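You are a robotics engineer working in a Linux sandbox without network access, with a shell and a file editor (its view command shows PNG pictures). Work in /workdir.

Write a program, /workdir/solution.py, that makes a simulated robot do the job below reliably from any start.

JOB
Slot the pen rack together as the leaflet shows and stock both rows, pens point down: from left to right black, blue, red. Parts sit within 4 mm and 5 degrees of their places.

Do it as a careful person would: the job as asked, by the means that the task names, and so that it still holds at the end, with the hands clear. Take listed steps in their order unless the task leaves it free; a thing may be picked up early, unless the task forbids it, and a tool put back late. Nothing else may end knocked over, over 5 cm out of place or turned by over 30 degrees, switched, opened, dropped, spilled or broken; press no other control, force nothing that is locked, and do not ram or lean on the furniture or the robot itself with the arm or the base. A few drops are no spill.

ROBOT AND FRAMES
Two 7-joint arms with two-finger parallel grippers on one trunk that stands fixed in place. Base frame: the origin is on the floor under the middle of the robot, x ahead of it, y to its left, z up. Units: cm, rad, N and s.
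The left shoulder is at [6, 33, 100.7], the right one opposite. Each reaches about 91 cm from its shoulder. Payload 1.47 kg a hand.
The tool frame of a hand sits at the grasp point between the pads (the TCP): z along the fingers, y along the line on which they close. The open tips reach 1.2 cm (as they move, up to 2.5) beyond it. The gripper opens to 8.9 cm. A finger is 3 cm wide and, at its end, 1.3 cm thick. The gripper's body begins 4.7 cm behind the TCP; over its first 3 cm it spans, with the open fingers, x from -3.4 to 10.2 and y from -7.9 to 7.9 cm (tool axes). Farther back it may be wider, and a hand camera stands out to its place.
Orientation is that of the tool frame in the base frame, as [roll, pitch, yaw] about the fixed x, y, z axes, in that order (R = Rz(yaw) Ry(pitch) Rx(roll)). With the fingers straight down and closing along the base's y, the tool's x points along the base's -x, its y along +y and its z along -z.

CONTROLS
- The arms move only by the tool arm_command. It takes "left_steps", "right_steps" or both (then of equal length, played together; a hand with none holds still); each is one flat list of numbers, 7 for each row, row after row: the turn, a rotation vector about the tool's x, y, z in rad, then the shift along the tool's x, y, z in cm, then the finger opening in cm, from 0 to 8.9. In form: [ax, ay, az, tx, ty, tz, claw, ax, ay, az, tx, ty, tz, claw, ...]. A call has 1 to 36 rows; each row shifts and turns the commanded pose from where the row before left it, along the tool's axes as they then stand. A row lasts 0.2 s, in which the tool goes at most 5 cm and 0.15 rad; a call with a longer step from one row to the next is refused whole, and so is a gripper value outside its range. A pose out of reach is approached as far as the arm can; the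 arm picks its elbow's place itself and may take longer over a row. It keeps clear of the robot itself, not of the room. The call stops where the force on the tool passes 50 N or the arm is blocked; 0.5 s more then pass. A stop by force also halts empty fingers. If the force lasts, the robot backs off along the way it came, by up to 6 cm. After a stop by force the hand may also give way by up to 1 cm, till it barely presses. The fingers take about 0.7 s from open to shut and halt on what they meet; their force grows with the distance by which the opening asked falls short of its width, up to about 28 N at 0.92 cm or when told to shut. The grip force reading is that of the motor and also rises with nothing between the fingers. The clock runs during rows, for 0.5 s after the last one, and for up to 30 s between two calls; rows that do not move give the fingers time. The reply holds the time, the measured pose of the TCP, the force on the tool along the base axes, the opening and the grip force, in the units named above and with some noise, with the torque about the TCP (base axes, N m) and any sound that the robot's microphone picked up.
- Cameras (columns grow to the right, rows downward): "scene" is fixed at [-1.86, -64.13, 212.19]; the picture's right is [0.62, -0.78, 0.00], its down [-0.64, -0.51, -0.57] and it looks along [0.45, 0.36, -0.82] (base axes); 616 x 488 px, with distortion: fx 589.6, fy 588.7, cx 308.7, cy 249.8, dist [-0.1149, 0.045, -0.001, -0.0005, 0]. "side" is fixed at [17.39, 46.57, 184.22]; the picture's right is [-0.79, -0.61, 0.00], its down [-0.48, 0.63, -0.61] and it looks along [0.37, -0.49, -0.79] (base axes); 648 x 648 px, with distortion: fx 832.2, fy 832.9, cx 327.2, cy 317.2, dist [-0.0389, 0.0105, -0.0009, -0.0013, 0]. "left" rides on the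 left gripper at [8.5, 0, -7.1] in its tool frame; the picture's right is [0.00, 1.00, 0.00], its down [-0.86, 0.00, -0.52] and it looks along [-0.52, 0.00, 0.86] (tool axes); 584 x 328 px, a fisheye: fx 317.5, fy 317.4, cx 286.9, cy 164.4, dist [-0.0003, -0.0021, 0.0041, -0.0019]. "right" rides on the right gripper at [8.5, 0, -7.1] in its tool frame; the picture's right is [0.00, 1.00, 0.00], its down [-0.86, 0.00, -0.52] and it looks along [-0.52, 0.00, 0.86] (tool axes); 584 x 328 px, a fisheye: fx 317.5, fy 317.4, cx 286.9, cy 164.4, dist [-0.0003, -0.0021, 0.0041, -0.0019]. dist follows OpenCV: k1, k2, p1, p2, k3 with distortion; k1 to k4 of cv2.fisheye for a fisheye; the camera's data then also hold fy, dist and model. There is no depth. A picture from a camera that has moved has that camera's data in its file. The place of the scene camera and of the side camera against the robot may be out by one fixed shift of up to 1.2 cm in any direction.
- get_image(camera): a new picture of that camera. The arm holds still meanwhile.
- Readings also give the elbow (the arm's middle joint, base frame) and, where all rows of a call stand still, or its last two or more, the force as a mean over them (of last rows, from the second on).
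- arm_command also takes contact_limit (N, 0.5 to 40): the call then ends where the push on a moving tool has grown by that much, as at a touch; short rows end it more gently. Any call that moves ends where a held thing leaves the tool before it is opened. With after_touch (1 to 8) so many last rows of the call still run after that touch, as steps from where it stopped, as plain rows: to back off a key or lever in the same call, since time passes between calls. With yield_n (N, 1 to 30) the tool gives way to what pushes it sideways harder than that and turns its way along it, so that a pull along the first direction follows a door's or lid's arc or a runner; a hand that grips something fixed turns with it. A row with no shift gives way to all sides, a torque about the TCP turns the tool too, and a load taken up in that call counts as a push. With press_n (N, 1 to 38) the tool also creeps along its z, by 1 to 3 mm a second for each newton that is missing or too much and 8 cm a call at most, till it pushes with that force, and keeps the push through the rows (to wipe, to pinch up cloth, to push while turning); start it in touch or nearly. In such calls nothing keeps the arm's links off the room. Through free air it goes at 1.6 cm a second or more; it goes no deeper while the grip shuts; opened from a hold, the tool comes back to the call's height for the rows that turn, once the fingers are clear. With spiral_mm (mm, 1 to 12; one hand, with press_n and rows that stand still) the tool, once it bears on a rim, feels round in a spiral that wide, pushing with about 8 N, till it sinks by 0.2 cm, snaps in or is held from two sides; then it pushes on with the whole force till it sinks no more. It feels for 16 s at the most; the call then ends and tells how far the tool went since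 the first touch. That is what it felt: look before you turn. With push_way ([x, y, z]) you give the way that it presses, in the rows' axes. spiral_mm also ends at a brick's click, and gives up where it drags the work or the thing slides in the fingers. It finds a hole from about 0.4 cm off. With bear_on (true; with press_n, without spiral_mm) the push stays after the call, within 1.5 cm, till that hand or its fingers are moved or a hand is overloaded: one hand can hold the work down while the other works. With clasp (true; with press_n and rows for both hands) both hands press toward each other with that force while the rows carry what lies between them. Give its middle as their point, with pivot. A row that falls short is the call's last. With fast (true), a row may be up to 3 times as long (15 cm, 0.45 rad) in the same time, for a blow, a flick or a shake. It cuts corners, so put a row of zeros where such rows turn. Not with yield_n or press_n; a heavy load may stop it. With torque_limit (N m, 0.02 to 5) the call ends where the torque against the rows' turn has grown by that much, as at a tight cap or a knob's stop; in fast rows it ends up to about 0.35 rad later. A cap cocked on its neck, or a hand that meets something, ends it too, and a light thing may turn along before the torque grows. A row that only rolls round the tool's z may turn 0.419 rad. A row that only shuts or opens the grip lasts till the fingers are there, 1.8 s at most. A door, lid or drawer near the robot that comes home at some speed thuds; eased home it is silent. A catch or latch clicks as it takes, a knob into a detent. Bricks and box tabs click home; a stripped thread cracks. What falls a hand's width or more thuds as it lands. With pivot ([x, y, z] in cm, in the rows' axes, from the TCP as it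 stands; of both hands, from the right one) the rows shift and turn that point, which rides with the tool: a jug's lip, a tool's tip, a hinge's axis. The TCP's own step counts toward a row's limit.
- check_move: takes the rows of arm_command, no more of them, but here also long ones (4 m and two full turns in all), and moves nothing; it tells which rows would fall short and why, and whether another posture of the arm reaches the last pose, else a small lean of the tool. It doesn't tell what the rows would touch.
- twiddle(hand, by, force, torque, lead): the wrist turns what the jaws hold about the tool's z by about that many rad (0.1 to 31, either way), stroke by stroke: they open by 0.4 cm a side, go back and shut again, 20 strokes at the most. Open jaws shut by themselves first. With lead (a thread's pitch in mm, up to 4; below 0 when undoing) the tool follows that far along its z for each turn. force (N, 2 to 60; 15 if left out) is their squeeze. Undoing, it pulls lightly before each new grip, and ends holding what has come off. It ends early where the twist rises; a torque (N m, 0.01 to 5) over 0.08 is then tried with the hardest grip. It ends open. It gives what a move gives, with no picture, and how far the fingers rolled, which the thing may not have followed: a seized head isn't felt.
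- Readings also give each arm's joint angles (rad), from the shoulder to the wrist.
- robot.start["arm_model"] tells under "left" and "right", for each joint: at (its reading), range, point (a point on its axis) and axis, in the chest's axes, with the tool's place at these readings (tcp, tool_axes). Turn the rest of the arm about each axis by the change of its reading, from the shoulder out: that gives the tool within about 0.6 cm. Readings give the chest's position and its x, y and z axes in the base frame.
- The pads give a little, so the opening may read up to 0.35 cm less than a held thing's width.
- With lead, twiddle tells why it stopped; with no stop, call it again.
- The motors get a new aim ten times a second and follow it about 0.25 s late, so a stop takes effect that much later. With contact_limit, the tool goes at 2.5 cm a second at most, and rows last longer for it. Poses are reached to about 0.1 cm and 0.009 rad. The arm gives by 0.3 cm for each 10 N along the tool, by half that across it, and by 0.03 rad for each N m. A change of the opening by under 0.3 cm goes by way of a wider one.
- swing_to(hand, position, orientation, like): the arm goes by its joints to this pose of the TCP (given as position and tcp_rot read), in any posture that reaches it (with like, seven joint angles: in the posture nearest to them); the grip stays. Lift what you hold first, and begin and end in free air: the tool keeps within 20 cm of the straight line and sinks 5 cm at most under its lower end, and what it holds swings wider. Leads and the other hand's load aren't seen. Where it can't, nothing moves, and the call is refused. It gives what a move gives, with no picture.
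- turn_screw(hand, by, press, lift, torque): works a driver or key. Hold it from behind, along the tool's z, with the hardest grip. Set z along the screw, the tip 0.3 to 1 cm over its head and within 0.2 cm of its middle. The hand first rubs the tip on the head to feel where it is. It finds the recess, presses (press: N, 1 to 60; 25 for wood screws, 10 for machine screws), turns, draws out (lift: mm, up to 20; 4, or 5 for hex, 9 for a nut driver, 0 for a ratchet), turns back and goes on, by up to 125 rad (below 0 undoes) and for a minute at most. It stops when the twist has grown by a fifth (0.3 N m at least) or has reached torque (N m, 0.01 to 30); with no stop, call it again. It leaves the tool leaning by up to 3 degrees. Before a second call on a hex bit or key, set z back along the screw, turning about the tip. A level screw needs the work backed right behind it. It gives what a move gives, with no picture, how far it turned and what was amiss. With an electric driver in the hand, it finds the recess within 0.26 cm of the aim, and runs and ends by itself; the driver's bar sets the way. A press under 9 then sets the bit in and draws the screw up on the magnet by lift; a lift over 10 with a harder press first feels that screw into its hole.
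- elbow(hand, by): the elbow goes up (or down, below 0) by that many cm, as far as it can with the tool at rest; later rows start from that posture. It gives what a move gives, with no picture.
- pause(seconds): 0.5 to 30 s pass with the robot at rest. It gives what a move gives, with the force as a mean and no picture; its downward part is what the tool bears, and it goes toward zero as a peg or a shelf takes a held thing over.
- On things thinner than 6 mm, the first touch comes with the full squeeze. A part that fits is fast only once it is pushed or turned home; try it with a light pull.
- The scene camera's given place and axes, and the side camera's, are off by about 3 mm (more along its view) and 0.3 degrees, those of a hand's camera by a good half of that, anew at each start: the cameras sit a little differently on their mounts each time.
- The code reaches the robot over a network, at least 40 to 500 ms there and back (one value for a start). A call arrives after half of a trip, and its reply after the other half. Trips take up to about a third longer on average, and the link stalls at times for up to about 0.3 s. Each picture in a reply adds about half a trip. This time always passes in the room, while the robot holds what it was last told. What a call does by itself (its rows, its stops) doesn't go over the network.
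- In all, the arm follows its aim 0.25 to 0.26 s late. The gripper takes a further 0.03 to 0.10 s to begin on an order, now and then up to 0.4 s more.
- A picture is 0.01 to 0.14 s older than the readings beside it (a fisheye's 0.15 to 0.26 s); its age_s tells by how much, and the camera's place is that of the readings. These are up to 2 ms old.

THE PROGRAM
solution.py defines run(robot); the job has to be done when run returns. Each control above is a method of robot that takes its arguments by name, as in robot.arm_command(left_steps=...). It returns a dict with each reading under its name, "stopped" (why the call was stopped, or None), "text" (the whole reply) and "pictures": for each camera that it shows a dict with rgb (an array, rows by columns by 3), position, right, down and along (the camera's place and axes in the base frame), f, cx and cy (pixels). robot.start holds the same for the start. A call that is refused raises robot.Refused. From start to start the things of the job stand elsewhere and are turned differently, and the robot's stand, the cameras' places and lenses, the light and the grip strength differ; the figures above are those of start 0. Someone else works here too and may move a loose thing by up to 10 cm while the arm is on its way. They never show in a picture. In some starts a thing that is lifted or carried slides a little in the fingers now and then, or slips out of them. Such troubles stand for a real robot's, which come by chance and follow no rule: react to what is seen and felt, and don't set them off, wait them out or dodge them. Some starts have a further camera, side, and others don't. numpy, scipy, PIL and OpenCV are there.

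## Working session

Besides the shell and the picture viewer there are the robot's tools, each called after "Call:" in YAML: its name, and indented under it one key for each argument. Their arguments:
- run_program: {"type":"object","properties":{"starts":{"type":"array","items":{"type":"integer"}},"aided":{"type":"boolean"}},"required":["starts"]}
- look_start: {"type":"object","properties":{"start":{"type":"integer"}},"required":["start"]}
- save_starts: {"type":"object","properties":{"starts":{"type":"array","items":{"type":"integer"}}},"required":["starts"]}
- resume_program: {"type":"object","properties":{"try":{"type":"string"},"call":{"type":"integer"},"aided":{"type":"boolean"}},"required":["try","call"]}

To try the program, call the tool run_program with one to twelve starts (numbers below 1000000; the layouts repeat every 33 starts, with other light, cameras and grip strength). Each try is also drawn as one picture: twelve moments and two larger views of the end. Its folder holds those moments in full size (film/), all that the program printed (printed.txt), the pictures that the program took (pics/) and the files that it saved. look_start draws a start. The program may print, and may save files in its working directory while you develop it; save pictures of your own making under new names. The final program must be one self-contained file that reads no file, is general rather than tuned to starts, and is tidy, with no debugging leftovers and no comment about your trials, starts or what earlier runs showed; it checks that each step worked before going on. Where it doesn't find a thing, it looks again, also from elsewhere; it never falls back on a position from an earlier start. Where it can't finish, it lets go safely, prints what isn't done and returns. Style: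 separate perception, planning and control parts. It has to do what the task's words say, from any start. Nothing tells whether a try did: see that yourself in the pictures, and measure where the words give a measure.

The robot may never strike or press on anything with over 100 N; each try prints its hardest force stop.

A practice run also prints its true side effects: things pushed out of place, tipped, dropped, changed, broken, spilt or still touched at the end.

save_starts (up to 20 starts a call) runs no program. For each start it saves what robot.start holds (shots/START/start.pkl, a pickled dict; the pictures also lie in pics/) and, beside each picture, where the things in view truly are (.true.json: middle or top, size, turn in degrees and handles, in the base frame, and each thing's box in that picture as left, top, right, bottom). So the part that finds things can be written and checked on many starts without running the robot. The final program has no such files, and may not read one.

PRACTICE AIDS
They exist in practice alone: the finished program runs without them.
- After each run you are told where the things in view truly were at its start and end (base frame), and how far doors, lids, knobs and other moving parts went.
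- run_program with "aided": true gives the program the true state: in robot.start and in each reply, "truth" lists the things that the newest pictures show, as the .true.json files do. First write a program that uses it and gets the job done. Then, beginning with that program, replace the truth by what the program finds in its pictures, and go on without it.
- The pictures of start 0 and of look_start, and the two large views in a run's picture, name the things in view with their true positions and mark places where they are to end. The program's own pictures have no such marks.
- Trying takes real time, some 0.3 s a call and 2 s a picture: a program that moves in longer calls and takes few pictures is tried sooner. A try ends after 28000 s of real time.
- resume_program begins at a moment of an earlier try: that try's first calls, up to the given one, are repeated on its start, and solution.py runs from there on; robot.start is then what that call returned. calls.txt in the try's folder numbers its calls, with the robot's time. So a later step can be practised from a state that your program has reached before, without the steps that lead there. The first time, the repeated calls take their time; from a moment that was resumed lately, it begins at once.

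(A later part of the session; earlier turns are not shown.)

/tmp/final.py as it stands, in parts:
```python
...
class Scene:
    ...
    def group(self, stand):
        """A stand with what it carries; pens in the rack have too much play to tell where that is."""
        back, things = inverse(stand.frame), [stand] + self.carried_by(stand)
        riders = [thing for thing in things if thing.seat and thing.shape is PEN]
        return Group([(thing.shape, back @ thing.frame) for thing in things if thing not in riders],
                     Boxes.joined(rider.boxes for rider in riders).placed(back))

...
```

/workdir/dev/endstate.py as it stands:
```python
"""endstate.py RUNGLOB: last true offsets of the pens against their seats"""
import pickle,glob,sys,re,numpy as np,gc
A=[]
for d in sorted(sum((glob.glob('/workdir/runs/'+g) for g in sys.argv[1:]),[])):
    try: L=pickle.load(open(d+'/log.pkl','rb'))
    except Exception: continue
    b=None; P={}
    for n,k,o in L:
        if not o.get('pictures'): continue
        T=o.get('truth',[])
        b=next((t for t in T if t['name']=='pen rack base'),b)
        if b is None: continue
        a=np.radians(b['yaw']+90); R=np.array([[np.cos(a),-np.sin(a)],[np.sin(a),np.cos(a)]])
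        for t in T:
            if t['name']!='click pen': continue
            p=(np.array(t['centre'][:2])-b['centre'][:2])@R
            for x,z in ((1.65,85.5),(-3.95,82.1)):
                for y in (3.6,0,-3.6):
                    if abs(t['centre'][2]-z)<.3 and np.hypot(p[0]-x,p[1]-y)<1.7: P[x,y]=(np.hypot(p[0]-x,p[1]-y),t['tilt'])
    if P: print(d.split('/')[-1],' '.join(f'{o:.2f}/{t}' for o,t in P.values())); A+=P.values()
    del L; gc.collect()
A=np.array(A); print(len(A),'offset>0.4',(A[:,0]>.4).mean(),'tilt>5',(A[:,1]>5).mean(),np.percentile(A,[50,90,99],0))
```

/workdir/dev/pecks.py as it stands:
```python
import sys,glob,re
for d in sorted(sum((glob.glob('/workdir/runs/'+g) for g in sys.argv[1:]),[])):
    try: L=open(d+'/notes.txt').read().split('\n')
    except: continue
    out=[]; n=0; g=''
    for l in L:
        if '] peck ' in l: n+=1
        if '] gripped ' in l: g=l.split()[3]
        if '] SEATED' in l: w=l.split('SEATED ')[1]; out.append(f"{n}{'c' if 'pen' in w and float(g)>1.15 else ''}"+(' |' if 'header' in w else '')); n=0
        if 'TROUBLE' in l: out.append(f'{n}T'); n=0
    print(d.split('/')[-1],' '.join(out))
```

Call:
run_program:
  starts: [30,37,39,41,42,47,48,54,72,108]
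  aided: true

```text
start 30: the program ran to its end; ended at 1150 s after 577 calls; force stops 0; side effects: none; picture: runs/032_start30/film.png
truly, at the start (base frame, cm): side panel middle [53.6, 24.8, 80.8], turned -2.0 degrees; hole plate middle [74.3, 2.1, 75.4], turned -86.0 degrees; side panel middle [58.1, 24.6, 80.8], turned 178.0 degrees; hole plate middle [80.5, 2.6, 75.4], turned -86.0 degrees; header panel middle [62.9, 24.4, 80.8], turned -92.0 degrees; click pen middle [59.2, -17.0, 81.7], turned -60.0 degrees; click pen middle [61.4, -20.5, 81.7], turned 10.0 degrees; click pen middle [63.4, -24.0, 81.7], turned 80.0 degrees; click pen middle [63.2, -14.4, 81.7], turned 150.0 degrees; click pen middle [65.3, -18.2, 81.7], turned -140.0 degrees; click pen middle [67.6, -21.8, 81.7], turned -70.0 degrees; arm sleeve pack middle [33.0, 70.0, 98.1], turned -6.0 degrees; arm sleeve pack middle [17.0, 70.0, 98.1], turned -1.0 degrees; arm sleeve pack middle [1.0, 70.0, 98.1], turned 4.0 degrees; date bag middle [31.0, 70.6, 65.4], turned 3.0 degrees
truly, at the end (base frame, cm): side panel middle [61.0, -4.6, 80.8], turned -90.0 degrees; hole plate middle [57.0, 2.0, 80.2], turned -90.0 degrees; side panel middle [60.9, 8.6, 80.8], turned -90.0 degrees; hole plate middle [62.6, 2.0, 83.6], turned -90.0 degrees; header panel middle [66.0, 2.0, 89.0], turned -90.0 degrees; click pen middle [63.1, -1.9, 85.5], turned -15.0 degrees; click pen middle [56.8, 5.8, 82.1], turned -16.0 degrees; click pen middle [62.7, 1.9, 85.5], turned -25.0 degrees; click pen middle [57.1, 1.8, 82.1], turned 150.0 degrees; click pen middle [57.1, -1.6, 82.1], turned 115.0 degrees; click pen middle [62.8, 5.3, 85.5], turned 153.0 degrees; arm sleeve pack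 middle [33.0, 70.0, 98.1], turned -6.0 degrees; arm sleeve pack middle [17.0, 70.0, 98.1], turned -1.0 degrees; panel holder middle [58.0, 24.6, 75.0], turned -93.0 degrees
The rack is put together and stocked.

start 37: the program ran to its end; ended at 1109 s after 560 calls; force stops 0; side effects: none; picture: runs/032_start37/film.png
truly, at the start (base frame, cm): side panel middle [60.6, 28.5, 80.8], turned 19.0 degrees; hole plate middle [81.5, 1.0, 75.4], turned -71.0 degrees; side panel middle [64.8, 30.0, 80.8], turned -161.0 degrees; hole plate middle [87.4, 3.0, 75.4], turned -71.0 degrees; header panel middle [69.4, 31.5, 80.8], turned -71.0 degrees; click pen middle [63.5, -11.6, 81.7], turned -100.0 degrees; click pen middle [63.0, -15.7, 81.7], turned -30.0 degrees; click pen middle [62.3, -19.7, 81.7], turned 40.0 degrees; click pen middle [68.2, -12.2, 81.7], turned 110.0 degrees; click pen middle [67.5, -16.4, 81.7], turned -180.0 degrees; click pen middle [66.9, -20.7, 81.7], turned -110.0 degrees; panel holder middle [64.8, 30.0, 75.0], turned -71.0 degrees; pen rack base middle [66.0, 7.0, 76.7], turned -90.0 degrees
truly, at the end (base frame, cm): side panel middle [65.9, 0.4, 80.8], turned -90.0 degrees; hole plate middle [62.0, 6.9, 80.2], turned -90.0 degrees; side panel middle [65.9, 13.6, 80.8], turned -90.0 degrees; hole plate middle [67.5, 6.9, 83.6], turned -90.0 degrees; header panel middle [71.0, 7.0, 89.0], turned -90.0 degrees; click pen middle [62.0, 3.2, 82.1], turned -95.0 degrees; click pen middle [62.2, 10.2, 82.1], turned -100.0 degrees; click pen middle [67.8, 7.2, 85.5], turned 37.0 degrees; click pen middle [61.6, 7.3, 82.1], turned 121.0 degrees; click pen middle [67.6, 3.5, 85.5], turned 85.0 degrees;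 click pen middle [67.1, 10.3, 85.5], turned 165.0 degrees; arm sleeve pack middle [38.0, 75.0, 98.1], turned -6.0 degrees; arm sleeve pack middle [22.0, 75.0, 98.1], turned -1.0 degrees; panel holder middle [64.7, 30.0, 75.0], turned -71.0 degrees
The rack is put together and stocked.

start 39: the program ran to its end; ended at 1128 s after 600 calls; force stops 0; side effects: none; picture: runs/032_start39/film.png
truly, at the start (base frame, cm): side panel middle [63.8, 31.0, 80.8], turned -20.0 degrees; hole plate middle [79.6, -3.4, 75.4], turned -90.0 degrees; side panel middle [68.0, 29.5, 80.8], turned 160.0 degrees; hole plate middle [85.8, -3.4, 75.4], turned -90.0 degrees; header panel middle [72.6, 27.9, 80.8], turned -110.0 degrees; click pen middle [66.0, -7.4, 81.7], turned -101.0 degrees; click pen middle [65.4, -11.4, 81.7], turned -31.0 degrees; click pen middle [64.6, -15.4, 81.7], turned 39.0 degrees; click pen middle [70.7, -8.0, 81.7], turned 109.0 degrees; click pen middle [69.9, -12.2, 81.7], turned 179.0 degrees; click pen middle [69.2, -16.5, 81.7], turned -111.0 degrees; panel holder middle [68.0, 29.5, 75.0], turned -110.0 degrees; pen block middle [67.6, -11.8, 76.5], turned -101.0 degrees; pen rack base middle [66.0, 7.0, 76.7], turned -90.0 degrees
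truly, at the end (base frame, cm): side panel middle [65.9, 13.6, 80.8], turned -90.0 degrees; hole plate middle [62.1, 6.9, 80.2], turned -90.0 degrees; side panel middle [66.0, 0.4, 80.8], turned -90.0 degrees; hole plate middle [67.7, 6.9, 83.6], turned -90.0 degrees; header panel middle [71.0, 6.9, 89.0], turned -90.0 degrees; click pen middle [62.3, 3.2, 82.1], turned -76.0 degrees; click pen middle [62.3, 10.7, 82.1], turned -99.0 degrees; click pen middle [68.0, 6.6, 85.5], turned -23.0 degrees; click pen middle [62.1, 6.9, 82.1], turned 105.0 degrees; click pen middle [67.4, 3.2, 85.5], turned 85.0 degrees; click pen middle [67.5, 10.5, 85.5], turned 154.0 degrees
Trouble: the hole plate has left the left hand.
Trouble: the hole plate is not where it was.
The rack is put together and stocked.

start 41: the program ran to its end; ended at 1106 s after 597 calls; force stops 0; side effects: none; picture: runs/032_start41/film.png
truly, at the start (base frame, cm): side panel middle [67.4, 24.8, 80.8], turned -7.0 degrees; hole plate middle [76.4, -5.9, 75.4], turned -87.0 degrees; side panel middle [71.8, 24.2, 80.8], turned 173.0 degrees; hole plate middle [82.6, -5.5, 75.4], turned -87.0 degrees; header panel middle [76.7, 23.6, 80.8], turned -97.0 degrees; click pen middle [65.2, -18.4, 81.7], turned -94.0 degrees; click pen middle [65.1, -22.5, 81.7], turned -24.0 degrees; click pen middle [64.7, -26.5, 81.7], turned 46.0 degrees; click pen middle [70.0, -18.5, 81.7], turned 116.0 degrees; click pen middle [69.6, -22.8, 81.7], turned -174.0 degrees; click pen middle [69.4, -27.1, 81.7], turned -104.0 degrees; pen rack base middle [61.0, 2.0, 76.7], turned -90.0 degrees; panel holder middle [71.8, 24.2, 75.0], turned -97.0 degrees; pen block middle [67.3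, -22.6, 76.5], turned -94.0 degrees
truly, at the end (base frame, cm): side panel middle [61.0, -4.6, 80.8], turned -90.0 degrees; hole plate middle [57.1, 1.9, 80.2], turned -90.0 degrees; side panel middle [61.0, 8.6, 80.8], turned -90.0 degrees; hole plate middle [62.7, 1.9, 83.6], turned -90.0 degrees; header panel middle [66.0, 1.9, 89.0], turned -90.0 degrees; click pen middle [57.5, -2.1, 82.1], turned -44.0 degrees; click pen middle [57.4, 5.2, 82.1], turned -35.0 degrees; click pen middle [63.0, 1.7, 85.5], turned -24.0 degrees; click pen middle [57.2, 1.7, 82.1], turned 149.0 degrees; click pen middle [62.9, -1.9, 85.5], turned 98.0 degrees; click pen middle [62.3, 5.6, 85.5], turned 148.0 degrees
Trouble: the hole plate is not where it was.
Trouble: the pen is not where it was.
The rack is put together and stocked.

start 42: the program ran to its end; ended at 1054 s after 535 calls; force stops 0; side effects: none; picture: runs/032_start42/film.png
truly, at the start (base frame, cm): side panel middle [54.9, 39.2, 80.8], turned 6.0 degrees; hole plate middle [76.9, 22.3, 75.4], turned -102.0 degrees; side panel middle [59.4, 39.8, 80.8], turned -174.0 degrees; hole plate middle [83.0, 21.0, 75.4], turned -102.0 degrees; header panel middle [64.2, 40.3, 80.8], turned -84.0 degrees; click pen middle [67.1, -5.4, 81.7], turned -123.0 degrees; click pen middle [65.0, -8.9, 81.7], turned -53.0 degrees; click pen middle [62.8, -12.3, 81.7], turned 17.0 degrees; click pen middle [71.2, -7.7, 81.7], turned 87.0 degrees; click pen middle [68.8, -11.4, 81.7], turned 157.0 degrees; click pen middle [66.6, -15.0, 81.7], turned -133.0 degrees; panel holder middle [59.4, 39.8, 75.0], turned -84.0 degrees; pen rack base middle [61.0, 12.0, 76.7], turned -90.0 degrees
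truly, at the end (base frame, cm): side panel middle [60.9, 5.4, 80.8], turned -90.0 degrees; hole plate middle [62.6, 12.0, 83.6], turned -90.0 degrees; side panel middle [60.9, 18.6, 80.8], turned -90.0 degrees; hole plate middle [57.0, 11.9, 80.2], turned -90.0 degrees; header panel middle [65.9, 12.0, 89.0], turned -90.0 degrees; click pen middle [62.5, 8.2, 85.5], turned -152.0 degrees; click pen middle [57.3, 15.8, 82.1], turned -15.0 degrees; click pen middle [57.3, 11.7, 82.1], turned 30.0 degrees; click pen middle [62.9, 11.8, 85.5], turned 44.0 degrees; click pen middle [57.0, 8.2, 82.1], turned 160.0 degrees; click pen middle [62.7, 15.9, 85.5], turned 155.0 degrees; panel holder middle [59.4, 39.8, 75.0], turned -84.0 degrees; arm sleeve pack middle [33.0, 80.0, 98.1], turned -6.0 degrees
The rack is put together and stocked.

start 47: the program ran to its end; ended at 969 s after 515 calls; force stops 0; side effects: none; picture: runs/032_start47/film.png
truly, at the start (base frame, cm): side panel middle [54.4, 22.4, 80.8], turned 0.0 degrees; hole plate middle [74.8, 7.5, 75.4], turned -98.0 degrees; side panel middle [58.9, 22.4, 80.8], turned -180.0 degrees; hole plate middle [81.0, 6.6, 75.4], turned -98.0 degrees; header panel middle [63.7, 22.4, 80.8], turned -90.0 degrees; click pen middle [63.2, -17.8, 81.7], turned -55.0 degrees; click pen middle [65.7, -21.1, 81.7], turned 15.0 degrees; click pen middle [68.0, -24.5, 81.7], turned 85.0 degrees; click pen middle [67.0, -14.9, 81.7], turned 155.0 degrees; click pen middle [69.4, -18.5, 81.7], turned -135.0 degrees; click pen middle [71.9, -22.0, 81.7], turned -65.0 degrees; panel holder middle [58.9, 22.4, 75.0], turned -90.0 degrees; pen rack base middle [61.0, 2.0, 76.7], turned -90.0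 degrees
truly, at the end (base frame, cm): side panel middle [60.9, 8.6, 80.8], turned -90.0 degrees; hole plate middle [62.6, 1.9, 83.6], turned -90.0 degrees; side panel middle [60.9, -4.6, 80.8], turned -90.0 degrees; hole plate middle [57.0, 2.0, 80.2], turned -90.0 degrees; header panel middle [66.0, 1.9, 89.0], turned -90.0 degrees; click pen middle [62.4, -1.5, 85.5], turned -46.0 degrees; click pen middle [62.5, 5.8, 85.5], turned 24.0 degrees; click pen middle [62.7, 2.0, 85.5], turned 64.0 degrees; click pen middle [57.1, 1.9, 82.1], turned 165.0 degrees; click pen middle [56.8, -1.4, 82.1], turned -96.0 degrees; click pen middle [57.3, 5.3, 82.1], turned -69.0 degrees; arm sleeve pack middle [33.0, 70.0, 98.1], turned -6.0 degrees; arm sleeve pack middle [17.0, 70.0, 98.1], turned -1.0 degrees; panel holder middle [58.9, 22.4, 75.0], turned -90.0 degrees
The rack is put together and stocked.

start 48: the program ran to its end; ended at 1160 s after 532 calls; force stops 0; side effects: none; picture: runs/032_start48/film.png
truly, at the start (base frame, cm): side panel middle [57.8, 22.2, 80.8], turned 27.0 degrees; hole plate middle [74.2, -0.2, 75.4], turned -93.0 degrees; side panel middle [61.9, 24.3, 80.8], turned -153.0 degrees; hole plate middle [80.4, -0.5, 75.4], turned -93.0 degrees; header panel middle [66.2, 26.5, 80.8], turned -63.0 degrees; click pen middle [60.3, -18.6, 81.7], turned -78.0 degrees; click pen middle [61.3, -22.6, 81.7], turned -8.0 degrees; click pen middle [62.2, -26.6, 81.7], turned 62.0 degrees; click pen middle [64.9, -17.3, 81.7], turned 132.0 degrees; click pen middle [65.8, -21.6, 81.7], turned -158.0 degrees; click pen middle [66.8, -25.8, 81.7], turned -88.0 degrees; arm sleeve pack middle [33.0, 70.0, 97.6];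 arm sleeve pack middle [17.0, 70.0, 98.1], turned -1.0 degrees; pen block middle [63.6, -22.1, 76.5], turned -78.0 degrees; date bag middle [31.0, 70.6, 65.4], turned 3.0 degrees; pen rack base middle [61.0, 2.0, 76.7], turned -90.0 degrees
truly, at the end (base frame, cm): side panel middle [60.9, -4.6, 80.8], turned -90.0 degrees; hole plate middle [62.6, 1.9, 83.6], turned -90.0 degrees; side panel middle [60.9, 8.6, 80.8], turned -90.0 degrees; hole plate middle [57.0, 1.9, 80.2], turned -90.0 degrees; header panel middle [65.9, 2.0, 89.0], turned -90.0 degrees; click pen middle [62.9, -1.9, 85.5], turned -28.0 degrees; click pen middle [57.4, 5.2, 82.1], turned -18.0 degrees; click pen middle [63.0, 1.6, 85.5], turned -9.0 degrees; click pen middle [57.1, 1.7, 82.1], turned 150.0 degrees; click pen middle [57.2, -1.4, 82.1], turned 55.0 degrees; click pen middle [62.5, 5.5, 85.5], turned 152.0 degrees; arm sleeve pack middle [33.0, 70.0, 97.6]
Trouble: the pen is not where it was.
The rack is put together and stocked.

start 54: the program ran to its end; ended at 1085 s after 545 calls; force stops 0; side effects: none; picture: runs/032_start54/film.png
truly, at the start (base frame, cm): side panel middle [63.0, 26.0, 80.8], turned -37.0 degrees; hole plate middle [80.1, -1.4, 75.4], turned -89.0 degrees; side panel middle [66.6, 23.3, 80.8], turned 143.0 degrees; hole plate middle [86.3, -1.4, 75.4], turned -89.0 degrees; header panel middle [70.5, 20.3, 80.8], turned -127.0 degrees; click pen middle [68.6, -21.2, 81.7], turned -93.0 degrees; click pen middle [68.5, -25.3, 81.7], turned -23.0 degrees; click pen middle [68.3, -29.3, 81.7], turned 47.0 degrees; click pen middle [73.3, -21.1, 81.7], turned 117.0 degrees; click pen middle [73.1, -25.5, 81.7],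 turned -173.0 degrees; click pen middle [73.0, -29.8, 81.7], turned -103.0 degrees; arm sleeve pack middle [38.0, 65.0, 98.1], turned -6.0 degrees; arm sleeve pack middle [22.0, 65.0, 98.1], turned -1.0 degrees; arm sleeve pack middle [6.0, 65.0, 98.1], turned 4.0 degrees; date bag middle [36.0, 65.6, 65.4], turned 3.0 degrees
truly, at the end (base frame, cm): side panel middle [66.0, -9.6, 80.8], turned -90.0 degrees; hole plate middle [67.7, -3.0, 83.6], turned -90.0 degrees; side panel middle [65.9, 3.6, 80.8], turned -90.0 degrees; hole plate middle [62.1, -3.0, 80.2], turned -90.0 degrees; header panel middle [71.0, -3.0, 89.0], turned -90.0 degrees; click pen middle [67.8, -6.8, 85.5], turned -60.0 degrees; click pen middle [61.9, 0.8, 82.1], turned -31.0 degrees; click pen middle [67.8, -3.1, 85.5], turned -9.0 degrees; click pen middle [62.1, -3.0, 82.1], turned 119.0 degrees; click pen middle [61.8, -6.6, 82.1], turned 149.0 degrees; click pen middle [67.8, 0.2, 85.5], turned -140.0 degrees; arm sleeve pack middle [38.0, 65.0, 98.1], turned -6.0 degrees; arm sleeve pack middle [22.0, 65.0, 98.1], turned -1.0 degrees; arm sleeve pack middle [6.0, 65.0, 98.1], turned 4.0 degrees
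The rack is put together and stocked.

start 72: the program ran to its end; ended at 1242 s after 654 calls; force stops 0; side effects: none; picture: runs/032_start72/film.png
truly, at the start (base frame, cm): side panel middle [63.8, 31.0, 80.8], turned -20.0 degrees; hole plate middle [79.6, -3.4, 75.4], turned -90.0 degrees; side panel middle [68.0, 29.5, 80.8], turned 160.0 degrees; hole plate middle [85.8, -3.4, 75.4], turned -90.0 degrees; header panel middle [72.6, 27.9, 80.8], turned -110.0 degrees; click pen middle [66.0, -7.4, 81.7], turned -101.0 degrees; click pen middle [65.4, -11.4, 81.7], turned -31.0 degrees; click pen middle [64.6, -15.4, 81.7], turned 39.0 degrees; click pen middle [70.7, -8.0, 81.7], turned 109.0 degrees; click pen middle [69.9, -12.2, 81.7], turned 179.0 degrees; click pen middle [69.2, -16.5, 81.7], turned -111.0 degrees; panel holder middle [68.0, 29.5, 75.0], turned -110.0 degrees; pen rack base middle [66.0, 7.0, 76.7], turned -90.0 degrees
truly, at the end (base frame, cm): side panel middle [65.9, 13.6, 80.8], turned -90.0 degrees; hole plate middle [67.6, 7.1, 83.6], turned -89.0 degrees; side panel middle [66.0, 0.4, 80.8], turned -90.0 degrees; hole plate middle [62.1, 6.9, 80.2], turned -90.0 degrees; header panel middle [71.0, 7.0, 89.0], turned -90.0 degrees; click pen middle [62.3, 3.5, 82.1], turned -120.0 degrees; click pen middle [62.1, 10.4, 82.1], turned -92.0 degrees; click pen middle [68.0, 7.4, 85.5], turned -9.0 degrees; click pen middle [62.3, 6.8, 82.1], turned 122.0 degrees; click pen middle [67.4, 3.9, 85.5], turned 85.0 degrees; click pen middle [67.2, 11.0, 85.5], turned 151.0 degrees; arm sleeve pack middle [38.0, 75.0, 98.1], turned -6.0 degrees
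Trouble: the hole plate has left the left hand.
Trouble: the fingers met something on the way to the hole plate.
The rack is put together and stocked.

start 108: the program ran to its end; ended at 902 s after 516 calls; force stops 0; side effects: none; picture: runs/032_start108/film.png
truly, at the start (base frame, cm): side panel middle [54.9, 39.2, 80.8], turned 6.0 degrees; hole plate middle [76.9, 22.3, 75.4], turned -102.0 degrees; side panel middle [59.4, 39.8, 80.8], turned -174.0 degrees; hole plate middle [83.0, 21.0, 75.4], turned -102.0 degrees; header panel middle [64.2, 40.3, 80.8], turned -84.0 degrees; click pen middle [67.1, -5.4, 81.7], turned -123.0 degrees; click pen middle [65.0, -8.9, 81.7], turned -53.0 degrees; click pen middle [62.8, -12.3, 81.7], turned 17.0 degrees; click pen middle [71.2, -7.7, 81.7], turned 87.0 degrees; click pen middle [68.8, -11.4, 81.7], turned 157.0 degrees; click pen middle [66.6, -15.0, 81.7], turned -133.0 degrees; panel holder middle [59.4, 39.8, 75.0], turned -84.0 degrees; pen rack base middle [61.0, 12.0, 76.7], turned -90.0 degrees; arm sleeve pack middle [33.0, 80.0, 98.1], turned -6.0 degrees
truly, at the end (base frame, cm): side panel middle [60.9, 5.4, 80.8], turned -90.0 degrees; hole plate middle [62.6, 12.0, 83.6], turned -90.0 degrees; side panel middle [60.9, 18.6, 80.8], turned -90.0 degrees; hole plate middle [57.0, 12.0, 80.2], turned -90.0 degrees; header panel middle [66.0, 12.0, 89.0], turned -90.0 degrees; click pen middle [62.7, 8.1, 85.5], turned -151.0 degrees; click pen middle [57.4, 15.5, 82.1], turned 10.0 degrees; click pen middle [57.4, 11.7, 82.1], turned 21.0 degrees; click pen middle [62.9, 11.8, 85.5], turned 39.0 degrees; click pen middle [57.1, 8.1, 82.1], turned 160.0 degrees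; click pen middle [62.7, 15.4, 85.5], turned 156.0 degrees; panel holder middle [59.4, 39.8, 75.0], turned -84.0 degrees; arm sleeve pack middle [33.0, 80.0, 98.1], turned -6.0 degrees
The rack is put together and stocked.
```

```bash
cd /workdir; python3 dev/pecks.py '032*'; python3 dev/endstate.py '032*'; python3 dev/penerr.py '032*'; for s in 39 41 48 72; do echo == $s; grep -B3 -A1 TROUBLE runs/032_start$s/notes.txt | cut -c1-210; done
```

```text
032_start108 2 2 2 2 4 | 1 1 1 1 1 1c
032_start30 2 2 2 2 14 | 1 1 1 1c 1 1
032_start37 2 2 2 2 2 | 1 1 1c 1c 1 1c
032_start39 0T 0T 2 2 2 2 2 | 2 1 1c 1c 1 1c
032_start41 2 2 2 0T 9 2 | 0T 1 1 1c 1 1 1
032_start42 2 2 2 2 6 | 1 1c 1 1 2 1c
032_start47 2 2 2 2 2 | 1 1c 1c 1c 1c 1
032_start48 2 2 2 2 3 | 0T 1 1 1 1c 1 1
032_start54 3 2 2 2 2 | 1c 1 1c 1 1c 1
032_start72 0T 4 3 0T 2 2 2 | 1 1 1c 1c 1 1c
032_start108 0.34/3 0.40/2 0.25/3 0.46/2 0.54/3 0.34/3
032_start30 0.39/3 0.18/0 0.63/3 0.15/0 0.25/2 0.25/5
032_start37 0.54/5 0.32/0 0.11/0 0.46/4 0.47/3 0.21/0
032_start39 0.11/0 0.60/3 0.25/3 0.18/0 0.36/4 0.40/0
032_start41 0.35/2 0.46/2 0.39/4 0.67/5 0.34/3 0.53/3
032_start42 0.25/0 0.32/3 0.30/4 0.32/3 0.39/4 0.21/1
032_start47 0.21/4 0.15/0 0.18/4 0.25/3 0.18/0 0.46/2
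032_start48 0.11/0 0.60/4 0.46/2 0.32/0 0.34/3 0.60/4
032_start54 0.47/3 0.27/0 0.32/0 0.15/0 0.15/0 0.21/2
032_start72 0.53/4 0.60/5 0.52/5 0.40/4 0.25/0 0.36/6
60 offset>0.4 0.35 tilt>5 0.016666666666666666 [[0.3354102  3.        ]
 [0.5469574  4.1       ]
 [0.64543323 5.41      ]]
032* 60 fail 2 pen [ 0.01 -0.   -0.01] [0.06 0.06 0.06] plate [0.   0.01 0.07] [0.04 0.04 0.04] rel [ 0.01 -0.01] [0.07 0.06] peck [ 0.   -0.01] [0.05 0.05]
 fails [[0.12, -0.12], [0.0, -0.13]]
 worst ok [[0.21, 0.14], [-0.17, -0.11], [-0.11, -0.15], [-0.17, -0.07], [-0.17, -0.02], [-0.16, 0.05], [0.15, 0.06], [-0.1, -0.13], [-0.12, 0.1], [-0.15, -0.06], [0.13, 0.09], [0.15, -0.04]]
== 39
[70 149s] gripped 3.96 [-0.4  0.3  0.6] [ 0.04 -0.01 -0.02 -0.21  0.16  0.05]
[72 152s] measure hole plate [85.83 -3.59 80.55 -0.02  0.15  0.15] d [ 0.06 -0.03 -0.06  0.19  0.16  0.27] 118 118 0.96
[74 162s] l arm_c {} [74.25 -8.31 94.71] F [-1.1 -1.4  1.2] gap 0.0 stopped in row 10 (left hand): the held thing left the tool; the commanded pose is now the measured one
[74 162s] TROUBLE the hole plate has left the left hand
[76 165s] l arm_c {'contact_limit': 8.0} [74.37 -7.95 96.52] F [-0.5 -0.8 -0.3] gap 0.41 
--
[119 278s] l arm_c {'contact_limit': 3.0} [ 57.02 -18.95  76.25] F [0.4 0.7 0.2] gap 7.54 stopped in row 9 (left hand): the force on the tool changed by as much as was asked; the commanded pose now lies on the 
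[119 278s] laid [ 56.84 -23.49  74.25   0.01   0.32   0.19]
[123 283s] measure hole plate [ 56.8  -23.46  74.27  -0.01   0.01   0.08] d [-0.04  0.03  0.02 -0.01  0.01 -0.11] 92 131 0.68
[123 283s] TROUBLE the hole plate is not where it was
[125 288s] trim [-0.2   0.03 -0.26] [-0.19 -0.21  0.03]
== 41
[192 342s] trim [-0.16  0.11 -0.1 ] [-0.15  0.13 -0.31]
[192 342s] r travel 1 [ 82.49  -7.13  80.6  179.91 -27.39   3.09] q [ 0.17  1.21  0.42  0.83 -0.73  0.75  0.62]
[193 342s] measure hole plate [82.67 -5.42 75.54  0.03 -0.01  3.38] d [-0.01  0.01  0.04 -0.03  0.01  0.02] 222 318 0.69
[193 342s] TROUBLE the hole plate is not where it was
[195 346s] trim [ 0.06  0.35 -0.18] [-0.08 -0.21  0.13]
--
[335 592s] r travel 2 [  69.68  -27.44   92.15 -179.91  -20.23  116.31] q [-0.34  0.89  0.6   0.99 -0.13  1.49 -1.91]
[336 592s] measure pen block [ 67.27 -22.62  74.    -0.     0.    -3.98] d [-0.06  0.01 -0.07  0.01 -0.1  -0.15] 493 798 0.61
[336 592s] measure pen [ 69.41 -27.02  74.57   0.11  -0.26  -3.98] d [ 0.04 -0.03 -0.03 -0.01 -0.24  0.  ] 70 152 0.45
[336 592s] TROUBLE the pen is not where it was
[337 594s] r arm_c {'contact_limit': 8.0} [ 69.7  -27.47  92.64] F [0.2 0.8 0. ] gap 2.09 
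== 48
[279 596s] r travel 2 [  69.53  -31.7    91.33 -164.5   -36.5    64.97] q [-0.38  0.74  0.27  1.28  0.51  1.31 -1.57]
[280 596s] measure pen block [ 63.55 -22.04  73.99  -0.01  -0.01  12.45] d [-0.01  0.03  0.01  0.03 -0.03  0.  ] 415 543 0.76
[280 596s] measure pen [ 66.82 -25.59  74.58   0.38   0.11  12.45] d [ 0.05  0.08 -0.02  0.41  0.14 -0.  ] 32 80 0.38
[280 596s] TROUBLE the pen is not where it was
[282 600s] trim [-0.09 -0.21 -0.  ] [-0.19  0.19 -0.09]
== 72
[97 219s] gripped 3.97 [-0.2 -0.4  0.4] [ 0.03  0.11 -0.04 -0.08 -0.03 -0.01]
[99 222s] measure hole plate [79.62 -3.69 80.49 -0.09  0.23 -0.74] d [-0.03 -0.14  0.01 -0.02  0.24 -0.74] 124 125 0.95
[101 233s] l arm_c {} [86.55 45.06 81.95] F [0.9 0.4 0.3] gap 0.0 stopped in row 22 (left hand): the held thing left the tool; the commanded pose is now the measured one
[101 233s] TROUBLE the hole plate has left the left hand
[103 241s] l arm_c {'contact_limit': 8.0} [86.5  45.12 90.57] F [0.8 0.2 0.2] gap 0.41 
--
[235 467s] l arm_c {'contact_limit': 3.0} [ 57.07 -21.24  76.93] F [-0.2 -0.4 -0.1] gap 6.01 stopped in row 8 (left hand): the force on the tool changed by as much as was asked; the commanded pose now lies on t
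[235 467s] at [ 0.16  0.11 -0.27  0.36 -0.21 -0.12] True
[236 469s] l arm_c {'contact_limit': 8.0} [ 57.02 -21.25  79.19] F [0.6 0.  0.2] gap 6.01 
[236 469s] TROUBLE the fingers met something on the way to the hole plate
[238 473s] trim [-0.13  0.26 -0.06] [-0.03 -0.1  -0.01]
```

```bash
cd /workdir; python3 - <<'E'
import glob,re,numpy as np,collections
np.set_printoptions(precision=2,suppress=True,linewidth=200)
for d in sorted(glob.glob('runs/032*')):
    S=collections.defaultdict(list)
    for l in open(d+'/notes.txt'):
        m=re.match(r'\[\d+ \d+s\] measure ([a-z ]+) \[([^\]]*)\].* (\d+) (\d+) ([\d.]+)$',l.strip())
        if m:
            z=float(m.group(2).split()[2]); n=m.group(1)
            if n=='hole plate' and z<76: n='lying'
            if n=='pen': n='pen block-pen' if z<74.8 else 'pen'
            if int(m.group(4))>50: S[n].append(float(m.group(5)))
    print(d[-8:],' | '.join(f'{k} {min(S[k]):.2f} {np.median(S[k]):.2f}' for k in sorted(S)))
E
awk '/SEATED back hole plate/{a++} /SEATED front hole plate/{a++} a==2{print} /SEATED header/{exit}' runs/032_start30/notes.txt | grep -E "peck|depths|measure header|home|pick|gripped|JUMP" | cut -c1-200
```

```text
start108 base 0.76 0.82 | header 0.74 0.82 | hole plate 0.72 0.84 | lying 0.90 0.95 | panel holder 0.70 0.83 | pen 0.45 0.73 | pen block 0.71 0.79 | pen block-pen 0.67 0.78 | side panel 0.45 0.77
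_start30 base 0.51 0.76 | header 0.41 0.73 | hole plate 0.60 0.81 | lying 0.95 0.97 | panel holder 0.61 0.76 | pen 0.52 0.70 | pen block 0.52 0.67 | pen block-pen 0.60 0.78 | side panel 0.34 0.70
_start37 base 0.79 0.85 | header 0.74 0.94 | hole plate 0.71 0.88 | lying 0.85 0.97 | panel holder 0.76 0.82 | pen 0.62 0.75 | pen block 0.74 0.86 | pen block-pen 0.69 0.79 | side panel 0.65 0.79
_start39 base 0.65 0.86 | header 0.77 0.88 | hole plate 0.72 0.84 | lying 0.68 0.97 | panel holder 0.83 0.89 | pen 0.64 0.76 | pen block 0.59 0.77 | pen block-pen 0.59 0.78 | side panel 0.49 0.79
_start41 base 0.54 0.75 | header 0.77 0.88 | hole plate 0.68 0.81 | lying 0.69 0.96 | panel holder 0.48 0.81 | pen 0.55 0.70 | pen block 0.54 0.73 | pen block-pen 0.45 0.76 | side panel 0.41 0.70
_start42 base 0.73 0.80 | header 0.78 0.86 | hole plate 0.65 0.84 | lying 0.90 0.95 | panel holder 0.71 0.82 | pen 0.52 0.67 | pen block 0.68 0.77 | pen block-pen 0.66 0.78 | side panel 0.31 0.76
_start47 base 0.60 0.87 | header 0.76 0.81 | hole plate 0.67 0.87 | lying 0.81 0.96 | panel holder 0.77 0.84 | pen 0.66 0.79 | pen block 0.69 0.83 | pen block-pen 0.64 0.81 | side panel 0.55 0.80
_start48 base 0.57 0.80 | header 0.56 0.74 | hole plate 0.61 0.82 | lying 0.83 0.97 | panel holder 0.55 0.77 | pen 0.50 0.71 | pen block 0.58 0.76 | pen block-pen 0.38 0.73 | side panel 0.15 0.74
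_start54 base 0.65 0.77 | header 0.75 0.79 | hole plate 0.68 0.84 | lying 0.94 0.97 | panel holder 0.67 0.80 | pen 0.59 0.73 | pen block 0.74 0.80 | pen block-pen 0.49 0.82 | side panel 0.40 0.75
_start72 base 0.69 0.86 | header 0.70 0.83 | hole plate 0.73 0.88 | lying 0.89 0.97 | panel holder 0.78 0.88 | pen 0.56 0.73 | pen block 0.63 0.84 | pen block-pen 0.65 0.81 | side panel 0.63 0.79
[228 419s] pick header left 1.51 [  0.    0.    9.4 180.   -5.  -90. ] 0.5 True None
[231 424s] measure header [62.61 24.45 74.59  0.03  3.22 -2.41] d [ 0.21  0.17 -0.13 -0.01 -0.03 -0.26] 128 133 0.93
[235 429s] measure header [62.48 24.33 74.7  -0.26  3.42 -2.68] d [-0.11 -0.11  0.08 -0.27  0.18 -0.24] 185 199 0.91
[238 434s] gripped 0.51 [ 2.4 -0.4  1. ] [ 0.02 -0.02  0.02  0.19 -0.19  0.14]
[240 437s] measure header [62.44 24.52 80.5   1.25 -0.45 -3.07] d [-0.02  0.19  0.12  1.25 -0.48 -0.13] 30 30 0.86
[246 448s] measure header [66.02  1.74 90.61 -0.97 -0.23 -0.  ] d [ 0.11 -0.22 -0.17 -0.96 -0.23  0.07] 81 98 0.79
[249 452s] measure header [66.12  2.02 88.27 -0.17 -0.56 -0.65] d [ 0.08  0.07  0.   -0.46 -0.51 -0.11] 81 108 0.72
[249 452s] depths [-3.36 -3.35]
[254 469s] peck 0 0 [-0.01 -0.   -0.69 -0.01 -0.05  0.15] [ 1.2  0.4 -1. ]
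[256 469s] measure header [66.05  1.84 84.64 -4.11 -0.43 -0.58] d [ 0.08 -0.05 -0.01 -0.27 -0.42 -0.03] 92 121 0.73
[256 469s] depths [ 0.79 -0.17]
[258 476s] peck 1 0 [ 0.    0.08 -0.51 -0.07 -0.01  0.14] [ 1.1 -0.9  0.1]
[260 476s] measure header [65.95  1.92 84.75 -2.6  -0.12 -0.82] d [ 0.04 -0.01 -0.02  0.13 -0.16 -0.  ] 91 120 0.73
[260 476s] depths [ 0.53 -0.13]
[262 483s] peck 1 1 [ 0.05  0.16 -0.43  0.02  0.08  0.1 ] [0.  0.6 1. ]
[264 483s] measure header [66.02  2.21 84.71 -1.72  0.1   0.22] d [ 0.06  0.17 -0.07  0.3  -0.01  0.2 ] 87 123 0.68
[264 483s] depths [ 0.43 -0.02]
[266 490s] peck 1 2 [ 0.    0.17 -0.39  0.06  0.14 -0.08] [ 2.6 -0.6 -1. ]
[268 490s] measure header [66.04  2.18 84.75 -1.32 -0.28  0.16] d [ 0.01 -0.11  0.07 -0.22 -0.27 -0.19] 91 123 0.71
[268 490s] depths [0.36 0.03]
[270 497s] peck 1 3 [-0.01  0.05 -0.26 -0.03 -0.02  0.09] [ 0.6 -0.5  0.3]
[272 497s] measure header [65.87  2.13 84.85 -1.53  0.26 -0.06] d [-0.03  0.   -0.01 -0.09  0.14  0.05] 85 122 0.67
[272 497s] depths [ 0.27 -0.11]
[274 504s] peck 0 1 [-0.09  0.17  0.02 -0.11  0.16  0.73] [ 0.1  0.1 -0.2]
[279 513s] measure header [65.6   2.22 85.37 -2.63  1.89  0.53] d [-0.2  -0.03  0.07  0.27  1.62  0.28] 166 252 0.65
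[279 513s] depths [-0.17 -0.78]
[281 522s] peck 0 2 [-0.07  0.09 -0.05 -0.08  0.11  0.75] [0.5 0.3 0.4]
[283 522s] measure header [66.02  2.54 84.98 -3.64 -0.18 -0.04] d [ 0.03  0.32 -0.25 -0.21 -0.19 -0.03] 117 174 0.65
[283 522s] depths [ 0.33 -0.56]
[285 531s] peck 0 3 [ 0.02 -0.04 -0.28  0.    0.03  0.52] [-0.2  0.9 -0.3]
[287 531s] measure header [66.02  2.88 84.55 -3.26 -0.13 -0.22] d [-0.06  0.93 -0.38 -0.02 -0.11 -0.21] 116 152 0.74
[287 531s] depths [ 0.69 -0.1 ]
[289 540s] peck 1 4 [-0.01 -0.01 -0.63  0.05  0.03 -0.12] [-0.3  0.5 -1.6]
[291 540s] measure header [66.05  1.99 84.32 -2.22  0.45  0.36] d [-0.02 -0.02 -0.14 -0.16  0.12  0.06] 114 158 0.7
[291 540s] depths [0.8  0.25]
[293 549s] peck 1 5 [-0.02 -0.12 -0.6  -0.04 -0.01 -0.58] [-0.1  1.7 -1.2]
[295 549s] measure header [66.07  1.93 84.11 -0.36  0.34  0.33] d [-0.01 -0.   -0.15 -0.43  0.23  0.04] 99 159 0.6
[295 549s] depths [0.8  0.69]
[297 556s] home 3.0 [ 0.05 -0.12  1.16 -0.27  0.22  0.27] [-1.1 -0.6  1.3]
[299 556s] measure header [66.08  1.21 83.83 -3.36  0.26  0.29] d [-0.03 -0.65 -0.16 -3.11  0.04  0.01] 126 205 0.6
[299 556s] depths [1.41 0.62]
[301 563s] home 5.0 [ 0.07 -0.56  1.19 -1.71 -0.43 -0.13] [-1.   0.5  0.1]
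[303 563s] measure header [66.15  1.47 84.21 -0.05 -0.38 -0.04] d [-0.01  0.04  0.18  1.65  0.06  0.09] 103 166 0.6
[303 563s] depths [0.64 0.64]
[305 572s] home 8.0 [ 0.09 -0.03  1.45  2.22 -0.61 -0.42] [-0.7 -0.1 -0.3]
[310 582s] measure header [66.21  2.06 84.98  7.43 -0.65 -0.57] d [ 0.    0.14  0.6   4.55 -0.09  0.08] 104 248 0.41
[314 595s] measure header [66.26  1.09 85.26  3.47 -1.08 -1.11] d [ 0.08 -0.81  0.93  0.58 -0.55 -0.45] 84 101 0.79
[314 595s] depths [-0.71  0.07]
[316 604s] peck 0 4 [ 0.19  0.23 -0.07  0.02  0.04  0.29] [-0.9 -0.6 -0.7]
[318 604s] JUMP 0.27 0.062 176 222 85 195
[318 604s] measure header [66.18  2.37 85.05 -1.4  -0.58 -1.38] d [ 0.    0.01 -0.    0.07 -0.05 -0.03] 88 99 0.85
[318 604s] depths [ 0.02 -0.33]
[320 610s] peck 0 5 [ 0.07  0.25 -0.01  0.02  0.17  0.47] [-0.2 -0.1 -1.5]
[322 610s] measure header [66.14  2.75 85.11 -1.6  -0.37 -0.78] d [ 0.05  0.01 -0.    0.37 -0.19  0.05] 84 98 0.82
[322 610s] depths [-0.01 -0.41]
[324 616s] peck 0 6 [-0.03 -0.08 -0.55  0.02 -0.12  0.17] [-0.3 -0.5 -1.4]
[326 616s] measure header [66.03  2.37 84.71 -3.3  -0.15 -0.34] d [ 0.03 -0.03 -0.01 -0.32 -0.17 -0.05] 88 98 0.85
[326 616s] depths [ 0.6  -0.21]
[328 623s] peck 1 6 [ 0.04  0.03 -0.59  0.01 -0.03 -0.59] [-0.4 -0.3 -0.8]
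[330 623s] measure header [66.06  2.37 84.29  0.16 -0.27 -0.32] d [ 0.04 -0.01 -0.02 -0.03 -0.31  0.04] 84 97 0.82
[330 623s] depths [0.61 0.63]
[332 629s] home 12.0 [ 0.08 -0.04 -0.01  0.08 -0.44 -0.03] [-0.5 -0.6  4. ]
[334 629s] JUMP -0.39 0.0 182 239 118 259
[334 629s] measure header [66.11  1.94 82.85  0.38 -0.43 -0.36] d [ 0.02  0.06 -0.02  0.33 -0.04 -0.05] 72 83 0.82
[334 629s] depths [2.01 2.11]
```

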